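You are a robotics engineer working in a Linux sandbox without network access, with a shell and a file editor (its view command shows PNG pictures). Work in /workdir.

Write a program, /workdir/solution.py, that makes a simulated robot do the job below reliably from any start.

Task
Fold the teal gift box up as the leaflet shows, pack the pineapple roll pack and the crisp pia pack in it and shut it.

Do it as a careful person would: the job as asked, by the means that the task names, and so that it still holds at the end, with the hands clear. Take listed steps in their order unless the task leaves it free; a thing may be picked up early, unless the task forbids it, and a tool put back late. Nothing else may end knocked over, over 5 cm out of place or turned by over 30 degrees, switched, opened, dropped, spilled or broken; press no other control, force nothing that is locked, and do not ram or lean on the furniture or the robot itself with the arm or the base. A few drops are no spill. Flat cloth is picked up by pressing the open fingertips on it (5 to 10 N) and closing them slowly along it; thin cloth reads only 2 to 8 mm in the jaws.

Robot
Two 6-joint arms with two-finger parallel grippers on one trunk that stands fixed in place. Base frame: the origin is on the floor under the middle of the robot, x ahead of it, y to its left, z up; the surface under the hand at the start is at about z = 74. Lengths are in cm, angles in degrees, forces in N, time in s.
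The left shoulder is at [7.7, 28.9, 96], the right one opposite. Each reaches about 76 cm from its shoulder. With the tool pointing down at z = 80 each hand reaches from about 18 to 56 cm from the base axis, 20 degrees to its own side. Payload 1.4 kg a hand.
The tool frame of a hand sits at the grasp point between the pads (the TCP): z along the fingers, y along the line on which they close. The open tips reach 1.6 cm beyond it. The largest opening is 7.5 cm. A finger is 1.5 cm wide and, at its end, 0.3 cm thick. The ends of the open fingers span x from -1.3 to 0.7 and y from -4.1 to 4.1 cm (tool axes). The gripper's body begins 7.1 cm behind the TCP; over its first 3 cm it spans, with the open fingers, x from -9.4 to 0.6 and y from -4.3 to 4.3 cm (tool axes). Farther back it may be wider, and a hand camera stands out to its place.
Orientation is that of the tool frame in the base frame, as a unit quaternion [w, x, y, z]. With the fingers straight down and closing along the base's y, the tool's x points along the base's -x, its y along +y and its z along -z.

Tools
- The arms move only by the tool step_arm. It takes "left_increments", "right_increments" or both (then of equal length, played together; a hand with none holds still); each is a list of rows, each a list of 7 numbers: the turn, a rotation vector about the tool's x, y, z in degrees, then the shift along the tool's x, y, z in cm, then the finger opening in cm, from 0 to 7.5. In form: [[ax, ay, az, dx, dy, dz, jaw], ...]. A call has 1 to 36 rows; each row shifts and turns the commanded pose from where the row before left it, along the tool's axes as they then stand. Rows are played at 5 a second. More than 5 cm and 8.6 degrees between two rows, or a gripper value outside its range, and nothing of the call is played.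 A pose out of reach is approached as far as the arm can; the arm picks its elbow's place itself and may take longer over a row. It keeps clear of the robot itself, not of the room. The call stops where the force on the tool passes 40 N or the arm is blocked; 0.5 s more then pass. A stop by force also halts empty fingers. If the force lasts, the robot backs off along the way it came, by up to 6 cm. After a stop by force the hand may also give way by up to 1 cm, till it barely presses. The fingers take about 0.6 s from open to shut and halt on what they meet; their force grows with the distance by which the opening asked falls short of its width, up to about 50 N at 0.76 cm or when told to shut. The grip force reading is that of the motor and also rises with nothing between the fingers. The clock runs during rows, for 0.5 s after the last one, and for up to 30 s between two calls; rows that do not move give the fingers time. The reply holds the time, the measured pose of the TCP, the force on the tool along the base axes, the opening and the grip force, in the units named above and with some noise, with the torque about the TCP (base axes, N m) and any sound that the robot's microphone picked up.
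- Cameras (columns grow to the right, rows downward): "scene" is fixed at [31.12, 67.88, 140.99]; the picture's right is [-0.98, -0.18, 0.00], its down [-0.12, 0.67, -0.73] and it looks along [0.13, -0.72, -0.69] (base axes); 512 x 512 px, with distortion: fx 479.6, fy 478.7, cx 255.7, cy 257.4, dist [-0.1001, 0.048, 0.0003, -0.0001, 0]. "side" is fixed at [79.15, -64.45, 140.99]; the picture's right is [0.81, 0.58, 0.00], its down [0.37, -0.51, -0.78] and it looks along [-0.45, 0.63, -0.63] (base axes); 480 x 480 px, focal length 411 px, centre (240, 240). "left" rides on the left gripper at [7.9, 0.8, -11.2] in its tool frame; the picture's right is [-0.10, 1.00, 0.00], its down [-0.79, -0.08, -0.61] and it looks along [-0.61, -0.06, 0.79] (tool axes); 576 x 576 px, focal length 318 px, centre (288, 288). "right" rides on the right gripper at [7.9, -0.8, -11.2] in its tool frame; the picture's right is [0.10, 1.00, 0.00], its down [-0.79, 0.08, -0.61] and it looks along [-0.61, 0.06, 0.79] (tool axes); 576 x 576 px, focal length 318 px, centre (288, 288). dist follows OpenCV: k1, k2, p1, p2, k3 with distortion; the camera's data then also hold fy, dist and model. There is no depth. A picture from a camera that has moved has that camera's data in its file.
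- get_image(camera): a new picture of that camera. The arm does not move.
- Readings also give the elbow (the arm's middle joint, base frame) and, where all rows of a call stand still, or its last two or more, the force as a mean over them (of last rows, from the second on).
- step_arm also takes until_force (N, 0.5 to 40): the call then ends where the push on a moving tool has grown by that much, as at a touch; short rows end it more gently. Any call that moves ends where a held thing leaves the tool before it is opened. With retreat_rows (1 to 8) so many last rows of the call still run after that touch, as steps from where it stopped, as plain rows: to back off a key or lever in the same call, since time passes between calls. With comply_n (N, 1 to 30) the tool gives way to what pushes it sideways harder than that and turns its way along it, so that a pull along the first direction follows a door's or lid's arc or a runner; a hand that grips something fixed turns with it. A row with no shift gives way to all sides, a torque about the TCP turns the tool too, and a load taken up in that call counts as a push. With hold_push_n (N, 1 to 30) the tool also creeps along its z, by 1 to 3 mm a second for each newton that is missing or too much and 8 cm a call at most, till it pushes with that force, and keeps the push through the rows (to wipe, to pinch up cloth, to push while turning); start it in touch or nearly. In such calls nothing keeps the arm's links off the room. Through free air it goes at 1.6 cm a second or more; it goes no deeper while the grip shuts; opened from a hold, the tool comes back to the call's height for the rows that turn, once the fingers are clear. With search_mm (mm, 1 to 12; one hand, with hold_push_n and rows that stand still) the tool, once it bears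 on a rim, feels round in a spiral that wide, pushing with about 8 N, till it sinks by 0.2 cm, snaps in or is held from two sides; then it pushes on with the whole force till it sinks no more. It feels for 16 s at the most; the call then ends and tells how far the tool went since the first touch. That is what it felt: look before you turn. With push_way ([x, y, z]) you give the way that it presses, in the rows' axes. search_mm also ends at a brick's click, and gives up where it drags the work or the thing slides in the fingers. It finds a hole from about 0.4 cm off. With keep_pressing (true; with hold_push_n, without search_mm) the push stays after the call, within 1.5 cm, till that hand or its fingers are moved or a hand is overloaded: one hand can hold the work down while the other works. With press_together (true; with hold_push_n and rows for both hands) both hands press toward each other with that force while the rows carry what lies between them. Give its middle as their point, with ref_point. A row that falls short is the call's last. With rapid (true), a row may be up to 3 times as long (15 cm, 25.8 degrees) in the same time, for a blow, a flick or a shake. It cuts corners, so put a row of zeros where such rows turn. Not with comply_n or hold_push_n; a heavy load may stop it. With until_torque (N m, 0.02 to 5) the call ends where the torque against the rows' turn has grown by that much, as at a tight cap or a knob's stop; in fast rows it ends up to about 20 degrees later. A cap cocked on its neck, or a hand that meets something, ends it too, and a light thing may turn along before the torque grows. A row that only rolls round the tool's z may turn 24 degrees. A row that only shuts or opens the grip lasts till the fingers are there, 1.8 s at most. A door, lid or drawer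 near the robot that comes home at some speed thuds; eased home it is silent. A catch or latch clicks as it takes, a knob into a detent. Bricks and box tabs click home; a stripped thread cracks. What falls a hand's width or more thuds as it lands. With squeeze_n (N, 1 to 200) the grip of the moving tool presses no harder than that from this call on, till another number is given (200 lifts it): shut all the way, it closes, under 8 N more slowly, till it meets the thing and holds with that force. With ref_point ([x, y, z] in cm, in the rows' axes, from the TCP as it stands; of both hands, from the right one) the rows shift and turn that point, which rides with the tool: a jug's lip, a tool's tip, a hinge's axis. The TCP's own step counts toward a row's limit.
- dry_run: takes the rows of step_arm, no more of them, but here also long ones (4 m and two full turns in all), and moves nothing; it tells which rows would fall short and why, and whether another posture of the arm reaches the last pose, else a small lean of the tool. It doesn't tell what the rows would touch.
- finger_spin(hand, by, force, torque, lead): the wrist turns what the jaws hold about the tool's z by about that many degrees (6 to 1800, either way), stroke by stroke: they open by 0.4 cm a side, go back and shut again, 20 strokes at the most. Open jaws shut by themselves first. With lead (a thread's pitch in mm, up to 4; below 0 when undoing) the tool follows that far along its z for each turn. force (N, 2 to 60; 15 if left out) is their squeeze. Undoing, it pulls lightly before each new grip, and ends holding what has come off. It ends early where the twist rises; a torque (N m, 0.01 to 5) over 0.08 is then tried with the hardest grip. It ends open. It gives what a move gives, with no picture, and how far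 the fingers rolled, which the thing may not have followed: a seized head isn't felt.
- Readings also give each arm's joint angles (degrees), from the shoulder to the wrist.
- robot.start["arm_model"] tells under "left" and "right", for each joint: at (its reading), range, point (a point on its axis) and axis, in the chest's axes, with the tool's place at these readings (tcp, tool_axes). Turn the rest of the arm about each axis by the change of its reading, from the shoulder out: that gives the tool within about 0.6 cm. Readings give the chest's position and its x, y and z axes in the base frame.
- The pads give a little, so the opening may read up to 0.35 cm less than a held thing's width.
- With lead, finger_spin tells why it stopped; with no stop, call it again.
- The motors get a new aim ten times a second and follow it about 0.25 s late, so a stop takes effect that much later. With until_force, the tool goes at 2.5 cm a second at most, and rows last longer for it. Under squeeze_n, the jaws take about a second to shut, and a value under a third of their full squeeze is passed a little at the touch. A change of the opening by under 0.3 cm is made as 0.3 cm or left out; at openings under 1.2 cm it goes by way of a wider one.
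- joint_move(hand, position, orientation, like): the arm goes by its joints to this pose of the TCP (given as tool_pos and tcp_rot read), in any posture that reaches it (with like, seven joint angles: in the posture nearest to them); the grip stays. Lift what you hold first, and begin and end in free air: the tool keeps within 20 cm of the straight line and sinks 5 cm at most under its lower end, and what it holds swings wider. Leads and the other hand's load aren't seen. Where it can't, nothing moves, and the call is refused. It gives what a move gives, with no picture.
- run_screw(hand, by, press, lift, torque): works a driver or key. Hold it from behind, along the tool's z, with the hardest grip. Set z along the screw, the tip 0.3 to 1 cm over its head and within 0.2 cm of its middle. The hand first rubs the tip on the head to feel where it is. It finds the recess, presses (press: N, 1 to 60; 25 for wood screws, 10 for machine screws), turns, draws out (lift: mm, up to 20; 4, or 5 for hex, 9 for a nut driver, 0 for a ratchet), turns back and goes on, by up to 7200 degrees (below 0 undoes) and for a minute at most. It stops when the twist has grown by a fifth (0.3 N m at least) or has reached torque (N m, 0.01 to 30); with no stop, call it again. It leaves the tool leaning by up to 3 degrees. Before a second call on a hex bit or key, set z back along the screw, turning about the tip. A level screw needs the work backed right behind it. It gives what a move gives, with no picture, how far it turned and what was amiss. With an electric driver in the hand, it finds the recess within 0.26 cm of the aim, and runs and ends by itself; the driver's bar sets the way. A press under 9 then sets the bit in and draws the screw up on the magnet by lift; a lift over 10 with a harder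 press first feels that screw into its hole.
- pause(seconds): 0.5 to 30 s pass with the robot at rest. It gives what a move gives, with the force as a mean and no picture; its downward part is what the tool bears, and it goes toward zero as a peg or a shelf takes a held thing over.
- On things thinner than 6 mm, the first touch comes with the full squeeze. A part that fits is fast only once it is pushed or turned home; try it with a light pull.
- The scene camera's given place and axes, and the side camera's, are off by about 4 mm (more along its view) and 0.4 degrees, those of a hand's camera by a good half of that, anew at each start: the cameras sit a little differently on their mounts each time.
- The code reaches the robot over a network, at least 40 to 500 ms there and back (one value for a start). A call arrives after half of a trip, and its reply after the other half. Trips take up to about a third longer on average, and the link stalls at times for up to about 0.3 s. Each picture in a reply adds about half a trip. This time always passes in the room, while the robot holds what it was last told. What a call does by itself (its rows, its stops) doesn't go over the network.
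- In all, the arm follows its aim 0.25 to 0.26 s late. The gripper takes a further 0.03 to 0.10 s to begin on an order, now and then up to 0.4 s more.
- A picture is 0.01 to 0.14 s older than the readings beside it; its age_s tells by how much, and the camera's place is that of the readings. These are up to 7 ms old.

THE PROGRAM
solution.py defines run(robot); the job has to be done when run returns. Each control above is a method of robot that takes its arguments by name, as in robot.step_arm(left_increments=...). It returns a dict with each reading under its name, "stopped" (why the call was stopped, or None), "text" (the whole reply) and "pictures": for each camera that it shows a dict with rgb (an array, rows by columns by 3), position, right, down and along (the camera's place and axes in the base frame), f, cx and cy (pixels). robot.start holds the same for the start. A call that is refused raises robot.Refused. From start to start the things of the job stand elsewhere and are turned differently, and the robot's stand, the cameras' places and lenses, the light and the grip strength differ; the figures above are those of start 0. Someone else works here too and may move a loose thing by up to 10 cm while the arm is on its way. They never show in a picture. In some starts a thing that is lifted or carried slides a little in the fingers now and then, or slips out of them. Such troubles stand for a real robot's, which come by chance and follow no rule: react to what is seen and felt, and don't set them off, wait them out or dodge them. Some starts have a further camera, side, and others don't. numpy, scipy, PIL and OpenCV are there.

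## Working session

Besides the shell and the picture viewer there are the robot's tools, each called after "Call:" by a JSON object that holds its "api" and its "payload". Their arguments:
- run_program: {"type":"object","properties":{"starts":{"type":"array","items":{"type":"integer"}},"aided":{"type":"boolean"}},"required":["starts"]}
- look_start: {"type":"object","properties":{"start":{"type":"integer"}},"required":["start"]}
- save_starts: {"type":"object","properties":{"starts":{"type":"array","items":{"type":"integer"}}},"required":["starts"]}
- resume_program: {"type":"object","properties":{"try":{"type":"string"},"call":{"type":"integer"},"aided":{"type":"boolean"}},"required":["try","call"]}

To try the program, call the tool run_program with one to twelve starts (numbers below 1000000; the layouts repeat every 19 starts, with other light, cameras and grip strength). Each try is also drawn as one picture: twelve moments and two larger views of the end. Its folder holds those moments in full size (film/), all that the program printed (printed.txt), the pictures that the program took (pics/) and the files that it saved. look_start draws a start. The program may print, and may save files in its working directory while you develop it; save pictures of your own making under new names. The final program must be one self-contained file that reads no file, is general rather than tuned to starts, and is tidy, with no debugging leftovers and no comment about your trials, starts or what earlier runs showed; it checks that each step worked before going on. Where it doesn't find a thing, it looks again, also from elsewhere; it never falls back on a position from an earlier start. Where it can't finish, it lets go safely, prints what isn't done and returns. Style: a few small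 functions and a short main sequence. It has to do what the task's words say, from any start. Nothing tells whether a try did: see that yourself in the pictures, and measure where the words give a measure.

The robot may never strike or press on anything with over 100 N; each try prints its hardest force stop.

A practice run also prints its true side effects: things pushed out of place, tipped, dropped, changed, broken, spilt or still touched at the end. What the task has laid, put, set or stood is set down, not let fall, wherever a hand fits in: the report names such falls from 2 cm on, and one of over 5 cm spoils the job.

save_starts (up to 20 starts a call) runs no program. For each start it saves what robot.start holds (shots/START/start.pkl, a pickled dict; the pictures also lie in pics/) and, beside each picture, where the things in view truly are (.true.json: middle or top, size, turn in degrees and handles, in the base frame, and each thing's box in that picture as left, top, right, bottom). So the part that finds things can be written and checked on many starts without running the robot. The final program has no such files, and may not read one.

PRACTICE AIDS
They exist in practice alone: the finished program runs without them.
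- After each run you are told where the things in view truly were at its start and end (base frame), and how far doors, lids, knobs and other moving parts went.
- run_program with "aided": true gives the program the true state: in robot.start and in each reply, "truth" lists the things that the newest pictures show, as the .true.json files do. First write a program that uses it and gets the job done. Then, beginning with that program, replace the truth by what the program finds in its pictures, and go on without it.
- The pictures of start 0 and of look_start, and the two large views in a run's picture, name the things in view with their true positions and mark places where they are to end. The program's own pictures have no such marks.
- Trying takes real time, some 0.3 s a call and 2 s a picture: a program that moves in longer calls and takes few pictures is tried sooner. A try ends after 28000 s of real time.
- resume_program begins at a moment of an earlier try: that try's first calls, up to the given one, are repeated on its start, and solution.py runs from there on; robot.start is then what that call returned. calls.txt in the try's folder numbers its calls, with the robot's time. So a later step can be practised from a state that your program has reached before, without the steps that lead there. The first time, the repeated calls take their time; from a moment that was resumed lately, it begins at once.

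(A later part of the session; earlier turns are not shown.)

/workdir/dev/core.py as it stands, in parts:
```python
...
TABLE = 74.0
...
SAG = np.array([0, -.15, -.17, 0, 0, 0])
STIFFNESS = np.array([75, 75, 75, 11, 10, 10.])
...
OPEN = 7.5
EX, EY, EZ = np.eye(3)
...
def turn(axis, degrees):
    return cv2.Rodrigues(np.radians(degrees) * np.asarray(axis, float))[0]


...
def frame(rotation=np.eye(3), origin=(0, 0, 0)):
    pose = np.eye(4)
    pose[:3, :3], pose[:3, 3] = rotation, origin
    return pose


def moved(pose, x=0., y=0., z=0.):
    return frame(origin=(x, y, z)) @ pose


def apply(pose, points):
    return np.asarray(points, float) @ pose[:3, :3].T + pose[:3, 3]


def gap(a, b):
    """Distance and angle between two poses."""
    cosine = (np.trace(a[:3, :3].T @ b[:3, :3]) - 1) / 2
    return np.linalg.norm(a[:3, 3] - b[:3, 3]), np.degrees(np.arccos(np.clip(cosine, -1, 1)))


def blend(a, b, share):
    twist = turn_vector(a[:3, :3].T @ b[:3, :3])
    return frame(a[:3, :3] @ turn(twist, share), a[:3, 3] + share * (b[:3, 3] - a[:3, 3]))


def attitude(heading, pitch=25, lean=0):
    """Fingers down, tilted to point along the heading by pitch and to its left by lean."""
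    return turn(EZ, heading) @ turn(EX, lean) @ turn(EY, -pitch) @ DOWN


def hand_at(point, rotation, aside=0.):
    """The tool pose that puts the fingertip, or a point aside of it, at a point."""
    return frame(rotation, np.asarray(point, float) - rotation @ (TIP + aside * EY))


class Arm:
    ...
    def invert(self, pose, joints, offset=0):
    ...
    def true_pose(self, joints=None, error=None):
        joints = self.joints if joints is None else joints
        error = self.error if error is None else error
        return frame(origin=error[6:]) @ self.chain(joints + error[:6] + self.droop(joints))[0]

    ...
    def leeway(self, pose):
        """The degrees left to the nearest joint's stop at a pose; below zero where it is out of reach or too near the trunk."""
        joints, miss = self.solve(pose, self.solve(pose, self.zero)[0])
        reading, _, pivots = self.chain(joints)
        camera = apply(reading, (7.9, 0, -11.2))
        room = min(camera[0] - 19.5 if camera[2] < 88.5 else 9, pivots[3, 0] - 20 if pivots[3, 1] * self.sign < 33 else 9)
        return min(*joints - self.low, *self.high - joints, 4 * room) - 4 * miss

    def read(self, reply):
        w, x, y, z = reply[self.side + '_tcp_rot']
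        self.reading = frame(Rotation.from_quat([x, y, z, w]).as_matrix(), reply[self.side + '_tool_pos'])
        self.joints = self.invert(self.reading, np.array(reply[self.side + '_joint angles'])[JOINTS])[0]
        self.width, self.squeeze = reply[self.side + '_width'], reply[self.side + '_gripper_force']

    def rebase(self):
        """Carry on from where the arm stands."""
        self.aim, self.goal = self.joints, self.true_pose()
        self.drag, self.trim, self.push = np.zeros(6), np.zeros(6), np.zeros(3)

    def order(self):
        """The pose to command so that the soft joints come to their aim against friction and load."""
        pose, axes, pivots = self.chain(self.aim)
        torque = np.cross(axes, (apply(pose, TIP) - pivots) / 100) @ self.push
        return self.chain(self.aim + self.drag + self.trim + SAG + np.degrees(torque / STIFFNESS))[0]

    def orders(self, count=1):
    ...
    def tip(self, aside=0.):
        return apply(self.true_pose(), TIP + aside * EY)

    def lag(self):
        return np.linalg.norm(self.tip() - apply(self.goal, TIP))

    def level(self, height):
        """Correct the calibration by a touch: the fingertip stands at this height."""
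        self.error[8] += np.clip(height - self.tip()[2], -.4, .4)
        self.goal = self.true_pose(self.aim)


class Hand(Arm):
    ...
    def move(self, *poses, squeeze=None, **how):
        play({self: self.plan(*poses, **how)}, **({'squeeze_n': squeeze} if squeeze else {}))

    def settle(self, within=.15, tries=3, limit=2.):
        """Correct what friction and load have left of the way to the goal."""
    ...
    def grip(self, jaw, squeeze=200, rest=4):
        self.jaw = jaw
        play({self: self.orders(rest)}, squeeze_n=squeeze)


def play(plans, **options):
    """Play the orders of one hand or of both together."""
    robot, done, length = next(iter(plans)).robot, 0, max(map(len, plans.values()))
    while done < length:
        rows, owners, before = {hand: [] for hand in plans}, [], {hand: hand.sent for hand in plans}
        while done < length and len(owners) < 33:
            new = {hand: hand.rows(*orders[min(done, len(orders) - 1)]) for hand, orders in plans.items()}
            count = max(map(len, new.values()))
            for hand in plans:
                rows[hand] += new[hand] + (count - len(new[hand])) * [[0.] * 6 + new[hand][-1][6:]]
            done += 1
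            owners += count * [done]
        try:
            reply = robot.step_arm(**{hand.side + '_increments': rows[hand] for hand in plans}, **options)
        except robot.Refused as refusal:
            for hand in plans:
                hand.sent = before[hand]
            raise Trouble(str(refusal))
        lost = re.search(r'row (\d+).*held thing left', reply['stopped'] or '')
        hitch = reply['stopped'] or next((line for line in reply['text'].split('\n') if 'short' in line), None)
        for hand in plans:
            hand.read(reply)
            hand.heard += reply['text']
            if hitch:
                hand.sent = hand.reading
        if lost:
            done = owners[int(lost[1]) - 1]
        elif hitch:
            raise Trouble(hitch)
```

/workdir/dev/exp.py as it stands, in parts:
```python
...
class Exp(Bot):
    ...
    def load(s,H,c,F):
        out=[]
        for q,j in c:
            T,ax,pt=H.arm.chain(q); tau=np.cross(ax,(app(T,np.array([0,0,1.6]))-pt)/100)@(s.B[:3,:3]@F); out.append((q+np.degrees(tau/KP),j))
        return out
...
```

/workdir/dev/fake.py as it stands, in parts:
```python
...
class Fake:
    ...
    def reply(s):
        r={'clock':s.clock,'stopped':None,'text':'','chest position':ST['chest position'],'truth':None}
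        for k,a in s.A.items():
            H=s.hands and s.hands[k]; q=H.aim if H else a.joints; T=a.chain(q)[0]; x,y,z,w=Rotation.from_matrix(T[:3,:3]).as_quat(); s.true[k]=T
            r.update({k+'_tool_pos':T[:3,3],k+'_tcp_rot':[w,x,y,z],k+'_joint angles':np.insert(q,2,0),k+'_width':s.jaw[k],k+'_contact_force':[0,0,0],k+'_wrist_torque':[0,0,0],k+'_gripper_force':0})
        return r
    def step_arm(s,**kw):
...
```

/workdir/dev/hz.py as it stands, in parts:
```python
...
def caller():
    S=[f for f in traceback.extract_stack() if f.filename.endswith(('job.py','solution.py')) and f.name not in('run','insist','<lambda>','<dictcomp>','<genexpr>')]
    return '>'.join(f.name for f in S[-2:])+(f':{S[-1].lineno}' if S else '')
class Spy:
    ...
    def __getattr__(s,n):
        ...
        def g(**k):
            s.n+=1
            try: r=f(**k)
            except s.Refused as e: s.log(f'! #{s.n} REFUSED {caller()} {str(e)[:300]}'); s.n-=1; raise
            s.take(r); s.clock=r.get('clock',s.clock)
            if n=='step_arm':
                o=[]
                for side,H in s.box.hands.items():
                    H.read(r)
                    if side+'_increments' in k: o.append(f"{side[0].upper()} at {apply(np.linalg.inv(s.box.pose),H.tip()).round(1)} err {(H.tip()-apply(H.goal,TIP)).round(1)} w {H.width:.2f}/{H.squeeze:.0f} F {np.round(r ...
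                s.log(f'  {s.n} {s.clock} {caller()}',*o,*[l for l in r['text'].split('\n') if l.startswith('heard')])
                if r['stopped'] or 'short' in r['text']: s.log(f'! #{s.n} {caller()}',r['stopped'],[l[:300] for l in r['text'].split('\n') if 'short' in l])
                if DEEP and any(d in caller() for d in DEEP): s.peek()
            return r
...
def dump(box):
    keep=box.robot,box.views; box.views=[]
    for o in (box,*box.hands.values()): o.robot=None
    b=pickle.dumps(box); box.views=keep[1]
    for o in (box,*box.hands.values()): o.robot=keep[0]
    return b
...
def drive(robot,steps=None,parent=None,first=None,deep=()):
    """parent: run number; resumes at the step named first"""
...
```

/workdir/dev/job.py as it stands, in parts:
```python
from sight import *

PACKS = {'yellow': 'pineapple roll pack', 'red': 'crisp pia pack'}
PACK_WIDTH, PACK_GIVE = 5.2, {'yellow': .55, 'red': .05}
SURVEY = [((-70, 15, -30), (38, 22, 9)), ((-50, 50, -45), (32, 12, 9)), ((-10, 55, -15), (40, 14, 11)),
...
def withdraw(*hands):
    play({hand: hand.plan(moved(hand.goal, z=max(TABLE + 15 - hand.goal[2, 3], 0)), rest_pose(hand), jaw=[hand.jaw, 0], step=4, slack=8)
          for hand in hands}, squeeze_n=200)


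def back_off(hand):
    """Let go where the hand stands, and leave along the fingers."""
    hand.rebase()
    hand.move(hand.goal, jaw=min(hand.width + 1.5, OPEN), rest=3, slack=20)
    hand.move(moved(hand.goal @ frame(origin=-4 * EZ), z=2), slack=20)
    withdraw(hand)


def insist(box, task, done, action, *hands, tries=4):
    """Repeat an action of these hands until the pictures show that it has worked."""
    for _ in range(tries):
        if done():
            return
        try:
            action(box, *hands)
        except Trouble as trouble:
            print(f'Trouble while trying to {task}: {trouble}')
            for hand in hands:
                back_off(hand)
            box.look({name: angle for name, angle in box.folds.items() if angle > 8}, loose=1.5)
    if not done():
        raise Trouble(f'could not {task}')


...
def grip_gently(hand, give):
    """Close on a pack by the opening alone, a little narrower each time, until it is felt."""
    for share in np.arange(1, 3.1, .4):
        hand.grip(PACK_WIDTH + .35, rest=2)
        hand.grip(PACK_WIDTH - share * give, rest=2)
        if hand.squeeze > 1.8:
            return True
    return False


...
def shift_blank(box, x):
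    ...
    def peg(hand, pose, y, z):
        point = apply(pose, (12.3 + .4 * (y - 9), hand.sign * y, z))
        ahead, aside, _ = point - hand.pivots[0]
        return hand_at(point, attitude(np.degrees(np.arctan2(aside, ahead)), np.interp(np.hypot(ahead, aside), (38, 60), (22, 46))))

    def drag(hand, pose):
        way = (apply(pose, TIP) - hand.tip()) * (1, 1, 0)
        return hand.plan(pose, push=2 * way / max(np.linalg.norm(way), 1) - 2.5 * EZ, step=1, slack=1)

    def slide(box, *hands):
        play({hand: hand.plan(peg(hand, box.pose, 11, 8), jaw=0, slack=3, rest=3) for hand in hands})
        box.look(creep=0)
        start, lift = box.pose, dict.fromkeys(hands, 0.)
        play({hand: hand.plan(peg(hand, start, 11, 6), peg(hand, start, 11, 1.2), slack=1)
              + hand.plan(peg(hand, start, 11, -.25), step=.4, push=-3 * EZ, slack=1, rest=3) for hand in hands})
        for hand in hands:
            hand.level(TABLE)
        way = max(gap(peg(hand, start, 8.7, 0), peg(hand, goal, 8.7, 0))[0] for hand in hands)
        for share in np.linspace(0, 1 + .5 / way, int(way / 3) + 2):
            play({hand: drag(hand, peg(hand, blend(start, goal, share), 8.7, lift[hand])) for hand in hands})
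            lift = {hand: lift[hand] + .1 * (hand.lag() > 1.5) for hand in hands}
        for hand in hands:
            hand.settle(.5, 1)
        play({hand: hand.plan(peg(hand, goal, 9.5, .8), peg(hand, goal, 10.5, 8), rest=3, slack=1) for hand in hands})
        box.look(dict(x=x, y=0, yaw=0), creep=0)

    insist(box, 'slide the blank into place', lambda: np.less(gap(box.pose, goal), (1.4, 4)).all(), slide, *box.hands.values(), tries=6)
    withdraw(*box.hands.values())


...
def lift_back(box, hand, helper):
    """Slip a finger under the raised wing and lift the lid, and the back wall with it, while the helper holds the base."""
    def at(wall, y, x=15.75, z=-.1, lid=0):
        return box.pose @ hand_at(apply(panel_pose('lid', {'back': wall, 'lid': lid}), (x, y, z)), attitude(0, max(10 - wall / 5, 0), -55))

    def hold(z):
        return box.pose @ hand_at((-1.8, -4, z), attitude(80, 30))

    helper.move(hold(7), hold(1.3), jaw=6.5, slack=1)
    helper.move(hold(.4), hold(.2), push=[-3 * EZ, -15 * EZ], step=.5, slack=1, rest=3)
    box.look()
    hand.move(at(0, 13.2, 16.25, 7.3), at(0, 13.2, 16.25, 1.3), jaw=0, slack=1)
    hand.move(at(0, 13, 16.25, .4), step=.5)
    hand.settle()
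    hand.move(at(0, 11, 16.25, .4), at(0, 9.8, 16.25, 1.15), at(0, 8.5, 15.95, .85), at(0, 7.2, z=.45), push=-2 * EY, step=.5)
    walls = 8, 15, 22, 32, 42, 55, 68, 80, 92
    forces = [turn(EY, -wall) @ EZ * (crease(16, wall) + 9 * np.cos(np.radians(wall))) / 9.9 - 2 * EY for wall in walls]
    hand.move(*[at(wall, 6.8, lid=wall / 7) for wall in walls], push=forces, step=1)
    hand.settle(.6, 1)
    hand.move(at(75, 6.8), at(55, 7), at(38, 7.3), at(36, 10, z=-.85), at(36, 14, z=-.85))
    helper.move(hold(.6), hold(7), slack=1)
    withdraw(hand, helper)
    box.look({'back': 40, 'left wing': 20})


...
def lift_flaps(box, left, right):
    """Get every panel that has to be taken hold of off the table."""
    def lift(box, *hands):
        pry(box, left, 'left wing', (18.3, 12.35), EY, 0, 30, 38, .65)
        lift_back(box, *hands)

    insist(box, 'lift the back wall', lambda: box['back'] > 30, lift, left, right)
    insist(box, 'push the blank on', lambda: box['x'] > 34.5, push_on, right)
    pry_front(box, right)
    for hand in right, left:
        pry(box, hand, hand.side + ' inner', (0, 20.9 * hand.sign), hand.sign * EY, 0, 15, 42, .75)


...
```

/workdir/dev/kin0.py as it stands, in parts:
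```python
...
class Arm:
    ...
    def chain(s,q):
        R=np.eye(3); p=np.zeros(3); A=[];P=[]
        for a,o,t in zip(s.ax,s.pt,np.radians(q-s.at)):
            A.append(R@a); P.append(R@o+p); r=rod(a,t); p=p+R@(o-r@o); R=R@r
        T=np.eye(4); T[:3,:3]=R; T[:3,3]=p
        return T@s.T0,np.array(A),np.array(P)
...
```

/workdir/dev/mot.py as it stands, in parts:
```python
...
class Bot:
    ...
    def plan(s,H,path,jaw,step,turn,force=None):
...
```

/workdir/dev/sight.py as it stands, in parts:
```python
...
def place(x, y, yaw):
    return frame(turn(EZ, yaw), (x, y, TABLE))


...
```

```bash
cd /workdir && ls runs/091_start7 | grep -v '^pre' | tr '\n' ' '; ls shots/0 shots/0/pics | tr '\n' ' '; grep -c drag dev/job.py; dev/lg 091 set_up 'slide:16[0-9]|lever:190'
```

```text
at_end.pkl at_lift_flaps.pkl at_park_packs.pkl at_raise_walls.pkl at_set_up.pkl at_survey.pkl calls.txt film.png log.txt printed.txt solution.py shots/0: pics start.pkl  shots/0/pics: 000_left.json 000_left.png 000_left.true.json 000_right.json 000_right.png 000_right.true.json 000_scene.json 000_scene.png 000_scene.true.json 000_side.json 000_side.png 000_side.true.json 2
--- start14
== set_up @80 t=97.8
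#81 set_up:214 [43.3 5.7 -18. ] d[-0.6 0.1 0. ] q0.91
#97 slide:179 [40.7 1.6 -3.2] d[-0.3 0.2 -0.2] q0.89
#112 slide:179 [41.2 -0.1 -0.5] d[-0.3 0.2 0.5] q0.89
#118 lever:195 [41.1 0.1 -0.4] d[-0.4 0.4 0.6] q0.89
#130 lever:202 [40.9 0.1 -0.5] d[-0.6 0.4 0.5] q0.90 F=17.
#135 lever:195 [40.9 0.1 -0.5] d[-0.6 0.4 0.5] q0.89 F=17.
#147 lever:202 [40.8 0.2 -0.6] d[-0.5 0.5 0.4] q0.90 F=25.
#162 slide:179 [35. 0.6 -1.6] d[-0.4 0.3 0.4] q0.89 F=25
== lift_flaps @166 t=207.7
#168 lever:195 [34.9 0.4 -1.6] d[-0.5 0.1 0.4] q0.90 F=24
#180 lever:202 [34.6 0.4 -1.3] d[-0.5 0.2 0.7] q0.90 F=24 LW=14.
#187 lift_back:231 [34.6 0.5 -1.3] d[-0.5 0.3 0.7] q0.91 F=20/15 LW=14
#200 lift_back:243 [34.8 0.3 -2.3] d[-0.4 0.2 -0.3] q0.92 F=18 B=42 LW=25.
#205 lever:195 [34.7 0.5 -2.4] d[-0.5 0.4 -0.4] q0.90 F=19. B=42. LW=25
! #213 pry>lever:198 None ["right hand out of reach, approached as far as the arm can: row 5 (row 5: the arm would meet the robot's body; short by 0.9 cm and 1.0 degrees)"]
#217 pry:204 [34.6 0.2 -2.1] d[-0.5 0.2 -0.1] q0.91 F=17 B=42 LW=25.
#222 lever:195 [34.5 0.3 -2.2] d[-0.6 0.3 -0.2] q0.90 F=18. B=42. LW=25.
#234 lever:202 [33.2 0.8 -1.7] d[-0.6 0.3 0.3] q0.92 F=20. B=35. lid=-4 LW=25
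#240 lever:195 [33.2 0.8 -1.7] d[-0.6 0.3 0.3] q0.93 F=19. B=35. lid=-4 LW=25
! #248 pry>lever:198 None ["right hand out of reach, approached as far as the arm can: row 5 (row 5: the arm would meet the robot's body; short by 0.9 cm and 2.0 degrees)"]
#252 pry:204 [34.6 2.4 0.3] d[-0.6 0.2 0.3] q0.92 F=18 B=36 LW=24.
#257 lever:195 [34.6 2.5 0.2] d[-0.6 0.3 0.2] q0.91 F=18. B=36 LW=24.
! #262 pry>back_off:43 None ["right hand out of reach, approached as far as the arm can: row 2 (row 2: the arm would meet the robot's body; short by 1.7 cm and 4.0 degrees)"]
== STOP right hand out of reach, approached as far as the arm can: row 2 (row 2: the arm would meet the robot's body; short by 1.7 cm and 4.0 degrees)
--- start15
== set_up @80 t=87.8
#81 set_up:214 [29.3 -1.1 -31.8] d[-0.2 -0.3 0.2] q0.89
#102 shift_blank:181 [27.4 -0.4 -23.5] d[-0.1 -0.2 0.5] q0.91
#122 shift_blank:181 [27.1 -0.4 -22.4] d[-0.2 -0.2 0.6] q0.91
#143 shift_blank:181 [27.1 -0.3 -22. ] d[-0.1 -0.2 -0. ] q0.91
#163 shift_blank:181 [29.8 -2.6 -2.1] d[-0.2 -0.2 -0.1] q0.90
#179 slide:179 [29.8 -1.8 1.1] d[-0.1 -0.1 0.1] q0.88
#193 slide:179 [29.8 -1.4 1.7] d[-0. -0.1 -0.3] q0.89
== STOP could not slide the blank into place
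--- start7
== set_up @86 t=102.1
#87 set_up:214 [48.3 6.5 -67.6] d[0.1 0.1 0.4] q0.91
#105 slide:179 [39. 6.7 -22.6] d[0.2 0.1 0.4] q0.93
#125 shift_blank:181 [39.7 3.6 -12.9] d[0.2 0.1 0.1] q0.91
#140 slide:179 [40.7 2.5 -5.6] d[0.2 0.1 0.4] q0.92
#155 slide:179 [40.7 0.3 -0.7] d[0.3 0.1 0.3] q0.92
#161 lever:195 [40.6 0.4 -0.6] d[0.2 0.2 0.4] q0.93
#173 lever:202 [40.5 0.4 -0.7] d[0.1 0.2 0.3] q0.93 F=19.
#178 lever:195 [40.5 0.5 -0.7] d[0.1 0.3 0.3] q0.93 F=19.
#190 lever:202 [40.4 0.5 -0.7] d[0. 0.3 0.3] q0.93 F=29.
#206 slide:179 [35.1 -0.2 0.1] d[0.2 0.2 0.1] q0.93 F=29
== lift_flaps @210 t=252.1
#212 lever:195 [35.1 -0.3 -0. ] d[0.2 0.1 -0. ] q0.92 F=29
#223 lever:202 [35.1 -0.2 0.2] d[0.2 0.1 0.2] q0.92 F=28 LW=20.
#230 lift_back:231 [35.1 -0.1 0.3] d[0.1 0.2 0.3] q0.93 F=29. LW=20
#245 lift_back:243 [35.2 -0.1 0.2] d[0.2 0.1 0.2] q0.92 F=28 B=41 LW=26.
#251 lever:195 [35.1 -0. 0.1] d[0.1 0.2 0.1] q0.92 F=28. B=41. LW=26.
#263 lever:202 [35.2 -0.2 0.2] d[0.1 0.2 0.2] q0.94 F=29. B=40. RI=13. LW=26
#269 lever:195 [35.2 -0.3 0.2] d[0.1 0.1 0.2] q0.91 F=28. B=40. RI=13. LW=26.
#281 lever:202 [35.2 -0.3 0.1] d[0.1 0. 0.1] q0.93 F=28. B=40. LI=14. RI=13. LW=26.
== raise_walls @285 t=363.6
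#287 twist_wall:286 [35.2 -0.2 0.1] d[0.1 0.1 0.1] q0.89 F=28. B=40. LI=14. RI=13. LW=25
#302 twist_wall:302 [37.6 0.8 -10.1] d[0.1 0.1 -0.1] q0.89 F=28. B=79. RBe=-10. LI=14. RI=14. LW=25.
#311 twist_wall:310 [37. 0.8 -10. ] d[0.1 0.2 -0. ] q0.89 F=28 B=81 LBe=-0/-12 RBe=-9. LI=14. RI=13. LW=25.
#324 carry:332 [41.9 1.1 -1.1] d[0. 0.1 -0.1] q0.89 F=28 B=83 LBe=-1/-12 RBe=-10. LI=14. RI=13. LW=15.
#329 twist_wall:286 [41.9 1.1 -1.1] d[-0. 0.1 -0.1] q0.91 F=28. B=82. RBe=-10. LI=14. RI=13. LW=15.
#344 twist_wall:302 [41.5 1.6 -0.1] d[0.1 0.1 -0.1] q0.89 F=86. B=82. LFe=-1/-12 RFe=-7. RBe=-10. LI=14. RI=14. LW=14.
#353 twist_wall:310 [40.9 2.3 4.8] d[0.1 0.1 -0.2] q0.88 F=71 B=81 LFe=-1/-12 RFe=-8. LBe=-1/-12 RBe=-10 LI=14. RI=13. LW=15.
== end @356 t=505.4
```

```bash
cd /workdir && cat > dev/ll <<'EOF'
#!/bin/bash
# dev/ll RUN START FROM TO: calls
awk -v a=$3 -v b=$4 '{n=$1; if($1=="!") n=$2; sub(/^#/,"",n); if(n ~ /^[0-9]+$/) c=n+0; if(c>=a&&c<=b) print}' /workdir/runs/$1_start$2/log.txt | sed -E 's/\[ +/[/g; s/ +\]/]/g; s/ +/ /g; s/ [a-z_<]*>/ /; s/\.( |\])/\1/g; s/-0( |\])/0\1/g; s/^ ([0-9]+) [0-9.]+ /\1 /' | cut -c1-210
EOF
chmod +x dev/ll; dev/ll 091 15 90 96; dev/ll 091 15 151 157; dev/ll 091 15 186 192;  dev/ll 091 7 96 104; dev/ll 091 14 185 186;  dev/ll 091 14 209 213; dev/ll 091 14 226 233;  dev/ll 091 14 244 262; grep -h 'grip_gently:105' runs/091*/log.txt | sed -E 's/.*:([0-9]+) ([LR]) .* w ([0-9./]+).*/\2 \3/' | tr '\n' ';'
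```

```text
90 slide:168 L at [12.8 11.2 0.3] err [-0.2 0.3 0.5] w 0.00/43 F [-3 1 10] gap 3.2 R at [12.6 -11.1 0.3] err [-0.5 0.1 0.6] w 0.00/42 F [-2 -1 14] gap 1.9
91 slide:174 L at [12.4 9.8 0.1] err [0.8 0.8 0.1] w 0.00/44 F [6 1 2] gap 3.4 R at [12.3 -10.8 0.1] err [-1 -1.9 0.1] w 0.00/42 F [-4 -7 8] gap 3.0
92 slide:174 L at [10.8 10.9 0.1] err [0.3 0.1 0.1] w 0.00/44 F [3 -4 1] gap 3.7 R at [12.4 -10.7 0] err [-2.8 -3 -0.1] w 0.00/41 F [-9 -9 10] gap 5.1
93 slide:174 L at [9 12.3 0] err [0.2 0 0] w 0.00/44 F [4 -4 2] gap 3.5 R at [12.3 -10.5 0] err [-4.5 -4.4 -0.2] w 0.00/42 F [-9 -12 14] gap 7.2
94 slide:174 L at [7 13.9 0] err [0.3 0.1 0] w 0.00/44 F [3 -4 1] gap 3.4 R at [12.3 -10.3 0] err [-6 -6.1 -0.3] w 0.00/42 F [-12 -13 18] gap 9.7
95 slide:174 L at [5.1 14.9 0] err [0.3 -0.2 0] w 0.00/43 F [4 -4 1] gap 3.6 R at [12.2 -10.2 -0.1] err [-7.4 -7.9 -0.5] w 0.00/41 F [-13 -16 20] gap 12.1
96 back_off:43 L at [5.1 15.3 0] err [0.2 0.3 0.1] w 1.50/0 F [-1 2 0] gap 0.4
152 slide:168 L at [12.4 10.8 0] err [-0.8 0.1 0.3] w 0.00/44 F [-2 2 8] gap 2.4 R at [12.6 -11.5 0] err [-0.6 -0.3 0.3] w 0.00/42 F [-2 -2 10] gap 1.5
153 slide:174 L at [12.1 9.6 0.1] err [0.3 0.8 0.1] w 0.00/44 F [4 1 3] gap 2.4 R at [12.2 -10.9 0] err [-0.8 -2 0] w 0.00/41 F [-5 -7 6] gap 3.1
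154 slide:174 L at [12 10.4 0] err [0.3 -0.4 0] w 0.00/44 F [4 -5 2] gap 3.6 R at [12.3 -10.7 0] err [-3.1 -3.2 -0.1] w 0.00/42 F [-10 -9 13] gap 5.4
155 slide:174 L at [11 12.3 0] err [0.2 -0.3 0] w 0.00/44 F [2 -4 1] gap 3.3 R at [12.3 -10.5 0] err [-5.3 -4.6 -0.2] w 0.00/42 F [-12 -10 15] gap 7.8
156 slide:174 L at [9.9 14 0] err [0.2 -0.1 0] w 0.00/44 F [3 -4 1] gap 3.1 R at [12.3 -10.3 -0.1] err [-7.2 -6.2 -0.4] w 0.00/41 F [-13 -12 21] gap 10.8
157 back_off:43 L at [9.7 15 0.1] err [0.2 1 0.1] w 1.47/0 F [0 3 4] gap 1.1
188 slide:168 L at [12.4 10.8 0] err [-0.7 -0.3 0.2] w 0.00/44 F [-1 0 11] gap 2.2 R at [12.7 -11.4 0] err [-0.4 -0.5 0.3] w 0.00/44 F [-2 0 7] gap 2.1
189 slide:174 L at [12.1 9.6 0.1] err [-0.1 0.9 0.1] w 0.00/43 F [-4 7 6] gap 2.5 R at [11.7 -9.1 0.1] err [-0.5 -0.4 0.1] w 0.00/44 F [-2 -2 1] gap 1.5
190 slide:174 L at [12 10.6 0] err [0.2 -0.2 0] w 0.00/44 F [4 -5 1] gap 3.2 R at [11.6 -6 0.4] err [0.2 0.5 0.4] w 0.00/44 F [-3 -3 4] gap 1.3
191 slide:177 R at [11.5 -6.1 0.4] err [0.2 0.5 0.4] w 0.00/44 F [0 -2 6] gap 2.4
192 slide:178 L at [12.4 12.1 8] err [-0.2 -0.1 0] w 0.00/44 F [-1 0 -3] gap 1.4 R at [12.5 -9 8.1] err [0.3 -0.2 0.1] w 0.00/44 F [0 0 -2] gap 1.1
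96 slide:168 L at [12.9 10.6 0.3] err [-0.5 0 0.5] w 0.00/42 F [-7 5 8] gap 4.4 R at [13.7 -11.6 0.2] err [-0.3 -0.8 0.5] w 0.00/40 F [-4 -1 13] gap 2.4
97 slide:174 L at [12.5 9.4 0.1] err [0.8 0 0.1] w 0.00/42 F [8 -2 1] gap 4.1 R at [13.3 -11.4 0.1] err [-2.1 -2.1 0.1] w 0.00/40 F [-12 -8 15] gap 4.2
98 slide:174 L at [11.1 9.6 0.1] err [0.3 -0.7 0.1] w 0.00/42 F [5 -5 1] gap 3.9 R at [13.9 -11.3 0] err [-3.9 -0.9 -0.1] w 0.00/40 F [-15 -4 16] gap 5.3
99 slide:174 L at [8.4 9.7 0] err [0.2 -0.3 0] w 0.00/42 F [4 -5 3] gap 3.6 R at [14.1 -11.3 0] err [-5.9 -0.1 -0.2] w 0.00/40 F [-19 -3 21] gap 7.0
100 slide:174 L at [5.1 9.7 0.1] err [0.7 0.4 0.1] w 0.00/42 F [5 -3 1] gap 3.5 R at [17.6 -3.8 0.4] err [0.4 -0.6 0.1] w 0.00/40 F [-3 0 2] gap 0.9
101 slide:174 L at [2.6 7.5 0.1] err [0.4 -0.3 0.1] w 0.00/42 F [5 -3 1] gap 4.4 R at [16.7 -2 0.4] err [0.3 0.1 0.1] w 0.00/40 F [-4 -2 3] gap 1.3
102 slide:174 L at [-0.4 5.1 0.2] err [0.4 -0.2 0.2] w 0.00/42 F [5 -3 1] gap 4.2 R at [15.1 -0.7 0.4] err [0.1 0.6 0.1] w 0.00/40 F [-4 -2 3] gap 1.1
103 slide:177 R at [15.6 -0.7 0.4] err [0.2 0.2 0.1] w 0.00/40 F [-4 -2 1] gap 1.0
104 slide:178 L at [-1.5 6.5 7.8] err [-0.2 -0.2 -0.2] w 0.00/41 F [-1 0 -2] gap 1.8 R at [18.7 -1.3 8] err [0.3 -0.8 0] w 0.00/40 F [0 0 -2] gap 1.5
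185 lift_back:229 R at [-3.3 -3.9 1.2] err [-1.5 0.1 -0.1] w 6.50/0 F [0 0 3] gap 0.9
186 lift_back:230 R at [-3.5 -4 0.4] err [-1.7 0 0.2] w 6.54/1 F [-3 -4 26] gap 7.1
209 lever:196 R at [-9.9 -3.3 1.5] err [-1.1 0.2 0.1] w 7.45/0 F [1 0 2] gap 1.2
210 lever:197 R at [-9.2 -3.1 1.3] err [-0.4 0.4 -0.1] w 7.45/0 F [-3 -1 1] gap 1.7
211 lever:197 R at [-8.6 -3.5 1.4] err [0.2 0 0] w 7.45/0 F [-2 -3 2] gap 1.4
212 lever:197 R at [-9.3 -4.1 1.1] err [-0.5 -0.6 -0.3] w 7.45/0 F [1 2 -1] gap 1.1
213 lever:198 R at [-9.5 -4 0.3] err [-0.8 -0.5 0.1] w 7.45/0 F [-2 0 19] gap 7.9
! #213 lever:198 None ["right hand out of reach, approached as far as the arm can: row 5 (row 5: the arm would meet the robot's body; short by 0.9 cm and 1.0 degrees)"]
226 lever:196 R at [-11.2 -6.6 0.7] err [-2.5 -3 -0.7] w 7.45/0 F [-4 -2 24] gap 3.3
227 lever:197 R at [-10.9 -6.6 0.7] err [-2.2 -3 -0.7] w 7.43/0 F [-8 -4 22] gap 8.7
228 lever:197 R at [-10.8 -6.5 0.8] err [-2.1 -2.9 -0.6] w 7.41/0 F [-10 -6 20] gap 11.1
229 lever:197 R at [-10.7 -6.4 0.8] err [-2 -2.8 -0.6] w 7.43/0 F [-7 -6 16] gap 12.1
230 lever:198 R at [-8 -1.4 -0.8] err [0.9 2.1 -1] w 7.49/0 F [-5 2 36] gap 9.1
231 lever:199 R at [-6.7 -1.4 -0.6] err [1.8 2.1 -1] w 4.98/11 F [-6 0 35] gap 9.1
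232 lever:200 R at [-3.6 -1 -0.4] err [4.2 2.3 -2.8] w 0.00/0 F [3 2 34] gap 6.0
233 lever:201 R at [-10.3 -5.8 6.4] err [-1.8 -2.2 -3.2] w 7.47/0 F [4 2 0] gap 4.5
244 lever:196 R at [-3.1 -20.9 0.6] err [-3.2 -2.9 -0.8] w 7.43/0 F [-2 -3 23] gap 3.8
245 lever:197 R at [-2 -19.7 0.6] err [-2.1 -1.8 -0.8] w 7.45/0 F [-6 -4 11] gap 8.1
246 lever:197 R at [2.3 -16 0.8] err [2.4 1.8 -0.6] w 7.49/0 F [-2 -2 0] gap 5.8
247 lever:197 R at [1.6 -17.3 0.7] err [1.6 0.5 -0.7] w 7.49/0 F [-1 -1 -3] gap 5.4
248 lever:198 R at [0.6 -18.1 -0.4] err [0.6 -0.3 -0.6] w 7.49/0 F [-3 7 31] gap 7.3
! #248 lever:198 None ["right hand out of reach, approached as far as the arm can: row 5 (row 5: the arm would meet the robot's body; short by 0.9 cm and 2.0 degrees)"]
249 back_off:43 R at [0.5 -18.1 -0.4] err [0 0 0] w 7.47/0 F [-4 7 33] gap 0.3
250 back_off:44 R at [-4.7 -21.5 1.9] err [-4.2 -3.2 -3.5] w 7.49/0 F [2 0 -2] gap 7.4
251 withdraw:36 R at [-0.3 -26.5 16.5] err [-1.9 -1.7 -3.5] w 0.00/41 F [-3 0 -1] gap 4.5
#252 pry:204 [34.6 2.4 0.3] d[-0.6 0.2 0.3] q0.92 F=18 B=36 LW=24.
256 lever:194 R at [-4.6 -21.4 2.7] err [-4.6 -3.6 -4.5] w 7.49/0 F [-2 -2 1] gap 8.1
#257 lever:195 [34.6 2.5 0.2] d[-0.6 0.3 0.2] q0.91 F=18 B=36 LW=24.
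261 lever:196 R at [-5.6 -21.9 0.3] err [-5.6 -4.1 -1.1] w 7.41/0 F [1 -3 34] gap 6.4
262 back_off:43 R at [-5.7 -22.2 0.2] err [-0.1 -0.3 0] w 7.47/0 F [3 1 29] gap 0.5
! #262 back_off:43 None ["right hand out of reach, approached as far as the arm can: row 2 (row 2: the arm would meet the robot's body; short by 1.7 cm and 4.0 degrees)"]
== STOP right hand out of reach, approached as far as the arm can: row 2 (row 2: the arm would meet the robot's body; short by 1.7 cm and 4.0 degrees)
R 5.04/7;L 4.54/2;! #71 take_pack>grip_gently:105 stopped in row 1 (left hand): the held thing left the tool; the commanded pose is now the measured one [];L 4.54/3;R 5.06/9;L 4.68/3;R 5.20/1;R 5.14/2;! #53 take_pack>grip_gently:105 stopped in row 2 (right hand): the held thing left the tool; the commanded pose is now the measured one [];L 4.61/3;! #73 take_pack>grip_gently:105 stopped in row 2 (left hand): the held thing left the tool; the commanded pose is now the measured one [];
```

```bash
cd /workdir
grep -h 'grip_gently:104' runs/091*/log.txt | sed -E 's/.*:([0-9]+) ([LR]) .* w ([0-9./]+).*/\2 \3/' | tr '\n' ';'; grep -n 'grip_gently' runs/091_start14/log.txt | head -2 | cut -c1-60
cat > solution.py <<'EOF'
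def run(robot):
    def g(j,s,n=2):
        r=robot.step_arm(right_increments=n*[[0,0,0,0,0,0,j]],squeeze_n=s); return f"{r['right_width']}/{r['right_gripper_force']}"
    for a,j,s in (5.6,5.25,200),(5.6,5.2,200),(6.2,5.2,200),(5.6,5.17,200),(5.8,5.1,2),(5.8,5.0,2),(5.8,5.08,3),(6.2,0,2):
        o=[]
        for i in range(5): w=g(a,200); o.append(g(j,s))
        print(w,j,s,*o)
EOF
```

```text
R 5.60/0;L 5.60/0;R 5.60/0;L 5.53/0;R 5.58/0;R 5.60/0;L 5.57/0;25:  45 53.3 take_pack>grip_gently:104 R at [  6.9 -28.    0
26:  46 54.5 take_pack>grip_gently:105 R at [  7.  -28.    0
```

Call:
{"api": "resume_program", "payload": {"try": "088_start14", "call": 44}}

```text
start 14: the program ran to its end; ended at 159 s after 80 calls; force stops 0; side effects: gift pia is still touched; picture: runs/092_start14/film.png
truly, at the start (base frame, cm): teal gift box middle [43.9, 5.6, 74.1], turned -108.0 degrees; pineapple roll pack middle [61.5, 30.3, 74.9], turned -22.0 degrees; teal gift box inside top [44.3, 5.5, 74.3], turned -108.0 degrees; crisp pia pack middle [43.2, -22.9, 74.9], turned 22.0 degrees; teal gift box right front ear middle [32.2, -1.7, 74.1], turned to -0.0 degrees (shut 90.0, open 0.0); teal gift box right inner wall middle [38.2, -11.6, 74.1], turned to 0.0 degrees (shut 90.0, open 0.0); teal gift box right wall top middle [39.3, -8.4, 74.1], turned to 0.0 degrees (shut 90.0, open 0.0); teal gift box right outer wall middle [40.3, -5.2, 74.1], turned to -0.0 degrees (shut 90.0, open 0.0); teal gift box front wall middle [35.4, 8.4, 74.1], turned to 0.0 degrees (shut 90.0, open 0.0); teal gift box right back ear middle [49.0, -7.2, 74.1], turned to 0.0 degrees (shut 90.0, open 0.0); teal gift box back wall middle [52.4, 2.8, 74.1], turned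 to -0.0 degrees (shut 90.0, open 0.0); teal gift box left front ear middle [38.8, 18.5, 74.1], turned to -0.0 degrees (shut 90.0, open 0.0); teal gift box right lid wing middle [57.9, -8.9, 74.1], turned to 0.0 degrees (shut 90.0, open 0.0); teal gift box left outer wall middle [47.5, 16.5, 74.1], turned to -0.0 degrees (shut 90.0, open 0.0); teal gift box left inner wall middle [49.5, 22.9, 74.1], turned to 0.0 degrees (shut 90.0, open 0.0); teal gift box lid middle [60.8, 0.1, 74.1], turned to -0.0 degrees (shut 90.0, open 0.0)
truly, at the end (base frame, cm): teal gift box middle [43.9, 5.6, 74.1], turned -108.0 degrees; pineapple roll pack middle [61.5, 30.3, 74.9], turned -22.0 degrees; teal gift box inside top [44.3, 5.5, 74.3], turned -108.0 degrees; crisp pia pack middle [43.3, -22.9, 74.9], turned 22.0 degrees; teal gift box right inner wall middle [38.2, -11.6, 74.1], turned to 0.0 degrees (shut 90.0, open 0.0); teal gift box right wall top middle [39.3, -8.4, 74.1], turned to 0.0 degrees (shut 90.0, open 0.0); teal gift box right back ear middle [49.0, -7.2, 74.1], turned to 0.0 degrees (shut 90.0, open 0.0); teal gift box right outer wall middle [40.3, -5.2, 74.1], turned to -0.0 degrees (shut 90.0, open 0.0); teal gift box right lid wing middle [57.9, -8.9, 74.1], turned to 0.0 degrees (shut 90.0, open 0.0); teal gift box left front ear middle [38.8, 18.5, 74.1], turned to -0.0 degrees (shut 90.0, open 0.0); teal gift box right front ear middle [32.2, -1.7, 74.1], turned to -0.0 degrees (shut 90.0, open 0.0); teal gift box left wall top middle [48.5, 19.7, 74.1], turned to 0.0 degrees (shut 90.0, open 0.0); teal gift box left outer wall middle [47.5, 16.5, 74.1], turned to -0.0 degrees (shut 90.0, open 0.0); teal gift box left inner wall middle [49.5, 22.9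, 74.1], turned to 0.0 degrees (shut 90.0, open 0.0); teal gift box front wall middle [35.4, 8.4, 74.1], turned to 0.0 degrees (shut 90.0, open 0.0); teal gift box back wall middle [52.4, 2.8, 74.1], turned to -0.0 degrees (shut 90.0, open 0.0)
truly, parts that move: teal gift box right front ear turns from 90 (shut) to 0 (open) degrees: -0 at the start, -0 to -0 on the way, -0 at the end; teal gift box right inner wall turns from 90 (shut) to 0 (open) degrees: 0 at the start, 0 to 0 on the way, 0 at the end; teal gift box right wall top turns from 90 (shut) to 0 (open) degrees: 0 at the start, 0 to 0 on the way, 0 at the end; teal gift box right outer wall turns from 90 (shut) to 0 (open) degrees: -0 at the start, -0 to -0 on the way, -0 at the end; teal gift box front wall turns from 90 (shut) to 0 (open) degrees: 0 at the start, 0 to 0 on the way, 0 at the end; teal gift box right back ear turns from 90 (shut) to 0 (open) degrees: 0 at the start, 0 to 0 on the way, 0 at the end; teal gift box back wall turns from 90 (shut) to 0 (open) degrees: -0 at the start, -0 to -0 on the way, -0 at the end; teal gift box left front ear turns from 90 (shut) to 0 (open) degrees: -0 at the start, -0 to -0 on the way, -0 at the end
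5.6/0.0 5.25 200 5.3/0.0 5.3/0.0 5.3/0.0 5.3/0.0 5.3/0.0
5.6/0.1 5.2 200 5.21/0.0 5.21/0.1 5.21/0.1 5.21/0.1 5.21/0.0
6.19/0.2 5.2 200 5.21/0.0 5.21/0.1 5.21/0.0 5.21/0.1 5.21/0.1
5.6/0.1 5.17 200 5.21/0.1 5.21/0.0 5.21/0.0 5.21/0.1 5.21/0.0
5.83/0.1 5.1 2 5.15/2.0 5.05/6.8 5.11/2.7 5.04/6.3 5.17/2.3
5.81/0.0 5.0 2 5.11/2.6 5.15/2.3 4.98/6.4 5.11/1.7 5.02/5.1
5.81/0.0 5.08 3 5.0/5.0 5.11/1.3 5.02/4.7 5.11/0.7 5.02/4.8
6.19/0.2 0 2 5.07/2.8 5.04/3.4 5.07/2.6 5.0/6.2 5.0/6.2
```

```bash
cd /workdir; cat > /tmp/t.py <<'EOF'
from job import *
import pickle
np.set_printoptions(precision=1,suppress=True,linewidth=200)
def pryat(P,edge,out,heading,pitch,lift,width=7.5):
    side, foot = np.sign(turn(EZ, heading) @ EY @ out), np.array([*edge, CARD]) + out * (.7 - OPEN)
    return P@hand_at(foot, attitude(heading, pitch, side * lift), -side * width / 2)
for f,P,a,tag in (('091_start14/pre205',(34.7,.5,-2.4),((-11.85,-3.5),-EX,90,15,-1.5),'short .9'),('091_start14/pre240',(33.2,.8,-1.7),((0,-20.9),-EY,0,15,-1.5),'short? (offset)'),('091_start7/pre251',(35.1,0,0),((0,-20.9),-EY,0,15,-1.5),'ok')):
    box=pickle.loads(pickle.load(open(f'/workdir/runs/{f}.pkl','rb'))[0]); H=box.hands['right']; T=pryat(place(*P),*a)
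    H.plan(T,push=-25*EZ); O=H.order(); q=H.invert(O,H.aim)[0]; _,ax,pv=H.chain(q); Tt,_,pt=H.chain(q+H.error[:6])
    print(tag,'err',H.error,'q',q,'\n  cam',apply(O,(7.9,0,-11.2)),'wrist',pv[3],pv[4],pv[5],'\n  true cam',apply(Tt,(7.9,0,-11.2))+H.error[6:],'wrist',pt[3]+H.error[6:])
EOF
dev/py /tmp/t.py
```

```text
short .9 err [ 0.4  0.3 -0.2  1.7  1.3 -1.2  0.   0.5 -0.1] q [ 54.7  35.7 127.9  14.9  82.5 -30.2] 
  cam [ 21.9 -17.   81.7] wrist [23.4 -5.4 95.6] [25.8 -2.1 88.3] [23.2 -4.9 84.7] 
  true cam [ 22.  -16.8  81.9] wrist [23.3 -4.8 95.4]
short? (offset) err [ 0.4  0.3 -0.2  1.7  1.3 -1.2  0.   0.5 -0.1] q [ 23.9  29.  138.    9.9  95.9  26.7] 
  cam [ 18.5 -19.   82.6] wrist [ 29.9 -19.4  96.5] [ 33.9 -17.6  89.4] [ 30.6 -19.5  85.6] 
  true cam [ 18.2 -19.   82.6] wrist [ 30.  -18.7  96.3]
ok err [-0.4  0.2 -0.1 -0.6 -0.4 -2.1 -0.4  0.4 -0.1] q [ 21.6  33.1 131.8  12.9  95.8  23.1] 
  cam [ 21.  -19.5  82.3] wrist [ 32.6 -19.5  96. ] [ 36.5 -17.9  88.8] [ 33.1 -19.7  85.1] 
  true cam [ 20.8 -19.5  82.1] wrist [ 32.3 -19.2  95.9]
```

```bash
cd /workdir && python3 - <<'EOF'
p='/workdir/dev/core.py'; s=open(p).read()
a=s.index("        reading, _, pivots = self.chain(joints)\n        camera"); b=s.index("    def read(self")
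s=s[:a]+"""        return min(*joints - self.low, *self.high - joints, 4 * self.room(joints)) - 4 * miss

    def room(self, joints):
        \"\"\"How far hand, camera and wrist stay clear of the trunk.\"\"\"
        pose, _, pivots = self.chain(joints)
        parts = np.r_[apply(pose, [(7.9, 0, -11.2), (0, 0, -8), (0, 0, 0)]), pivots[3:4]]
        return min(parts[:, 0] - (19.4, 20.8, 20.8, 19.9) + np.maximum(np.abs(parts[:, 1]) - 30, 0) + 9 * (parts[:, 2] > (88.5, 88.5, 88.5, 200)))

"""+s[b:]
s=s.replace("""        return self.chain(self.aim + self.drag + self.trim + SAG + np.degrees(torque / STIFFNESS))[0]
""","""        joints = self.aim + self.drag + self.trim + SAG + np.degrees(torque / STIFFNESS)
        return moved(self.chain(joints)[0], x=max(-self.room(joints), 0))
""")
s=s.replace("""            if hitch:
                hand.sent = hand.reading
""","""            if reply['stopped']:
                hand.sent = hand.reading
""")
open(p,'w').write(s)
p='/workdir/dev/job.py'; s=open(p).read()
a=s.index("def back_off"); b=s.index("def insist")
s=s[:a]+'''def back_off(hand):
    """Let go where the hand stands and leave along the fingers; then take up the arm's command as it is."""
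    hand.rebase()
    here = hand.goal
    for pose in here, moved(here @ frame(origin=-4 * EZ), z=2):
        with suppress(Trouble):
            hand.move(pose, jaw=min(hand.width + 1.5, OPEN), rest=3, slack=20)
    with suppress(Trouble):
        withdraw(hand)
        hand.move(hand.goal, rest=3, slack=20)
    if hand.lag() > .7:
        hand.aim, hand.goal = hand.joints, hand.true_pose()
        hand.sent = hand.order()


'''+s[b:]
s=s.replace("from sight import *\n","from sight import *\nfrom contextlib import suppress\n")
a=s.index("    for share in np.arange(1, 3.1, .4)"); b=s.index("    return False\n")
s=s[:a]+"""    for share in 1, 1, 1.4, 1.8:
        hand.grip(PACK_WIDTH + .6, rest=2)
        hand.grip(PACK_WIDTH - share * give, 2.5, 3)
        if hand.squeeze > 1.4:
            return True
"""+s[b:]
s=s.replace("{'yellow': .55, 'red': .05}","{'yellow': .8, 'red': .14}").replace("Close on a pack by the opening alone, a little narrower each time, until it is felt.","Close softly on a pack, never to much less than its width, until it is felt.")
a=s.index("    def drag(hand, pose):"); b=s.index("    def slide(box")
s=s[:a]+s[b:]
a=s.index("        start, lift = box.pose"); b=s.index("        play({hand: hand.plan(peg(hand, goal, 9.5, .8)")
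s=s[:a]+"""        start, lift = box.pose, dict.fromkeys(hands, .1)
        play({hand: hand.plan(peg(hand, start, 11, 6), peg(hand, start, 11, 1.2), slack=1)
              + hand.plan(peg(hand, start, 11, -.5), step=.4, slack=1, rest=3) for hand in hands})
        for hand in hands:
            hand.level(TABLE)
        play({hand: hand.plan(peg(hand, start, 11, .9), peg(hand, start, 10, .2), step=.5, slack=1, rest=2) for hand in hands})
        way = max(gap(peg(hand, start, 8.7, 0), peg(hand, goal, 8.7, 0))[0] for hand in hands)
        for share in np.linspace(0, 1 + .5 / way, int(way / 1.8) + 2):
            play({hand: hand.plan(peg(hand, blend(start, goal, share), 8.7, lift[hand]), step=.7, slack=1) for hand in hands})
            for hand in hands:
                lift[hand] = max(lift[hand] + .6 * (TABLE + .15 - hand.tip()[2]) + .15 * max(hand.lag() - 1, 0), -.4)
        for hand in hands:
            hand.settle(.5, 1)
"""+s[b:]
s=s.replace("(1.4, 4)).all(), slide","(1.6, 4)).all(), slide")
s=s.replace("""    helper.move(hold(7), hold(1.3), jaw=6.5, slack=1)
""","""    helper.move(hold(7), hold(1.3), jaw=6, slack=1)
    helper.settle(.4, 1)
""")
s=s.replace("(0, 20.9 * hand.sign), hand.sign * EY, 0, 15","(1, 20.9 * hand.sign), hand.sign * EY, 0, 15")
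open(p,'w').write(s)
p='/workdir/dev/hz.py'; s=open(p).read()
s=s.replace("""                    H.read(r)
""","""                    H.read(r)
                    if side+'_increments' in k: pickle.dump((s.n,side,caller(),H.aim,H.joints,H.drag,H.trim,H.push,np.array(k[side+'_increments'])),open('kin.pkl','ab'))
""")
open(p,'w').write(s)
EOF
dev/py dev/fk.py 7 15 8 3 2>&1 | cut -c1-250; cat > solution.py <<'EOF'
import sys; sys.path.insert(0,'/workdir/dev')
import hz
def run(robot): hz.drive(robot)
EOF
```

```text
15 t=375 dq4 [-2, 1] {'take_pack:129 l CAM': 18.6, 'grip_gently:112 l CAM': 18.6, 'grip_gently:113 l CAM': 18.6}
7 t=395 dq4 [-3, 0] {}
8 t=377 dq4 [-1, 3] {}
3 t=393 dq4 [-2, -1] {}
```

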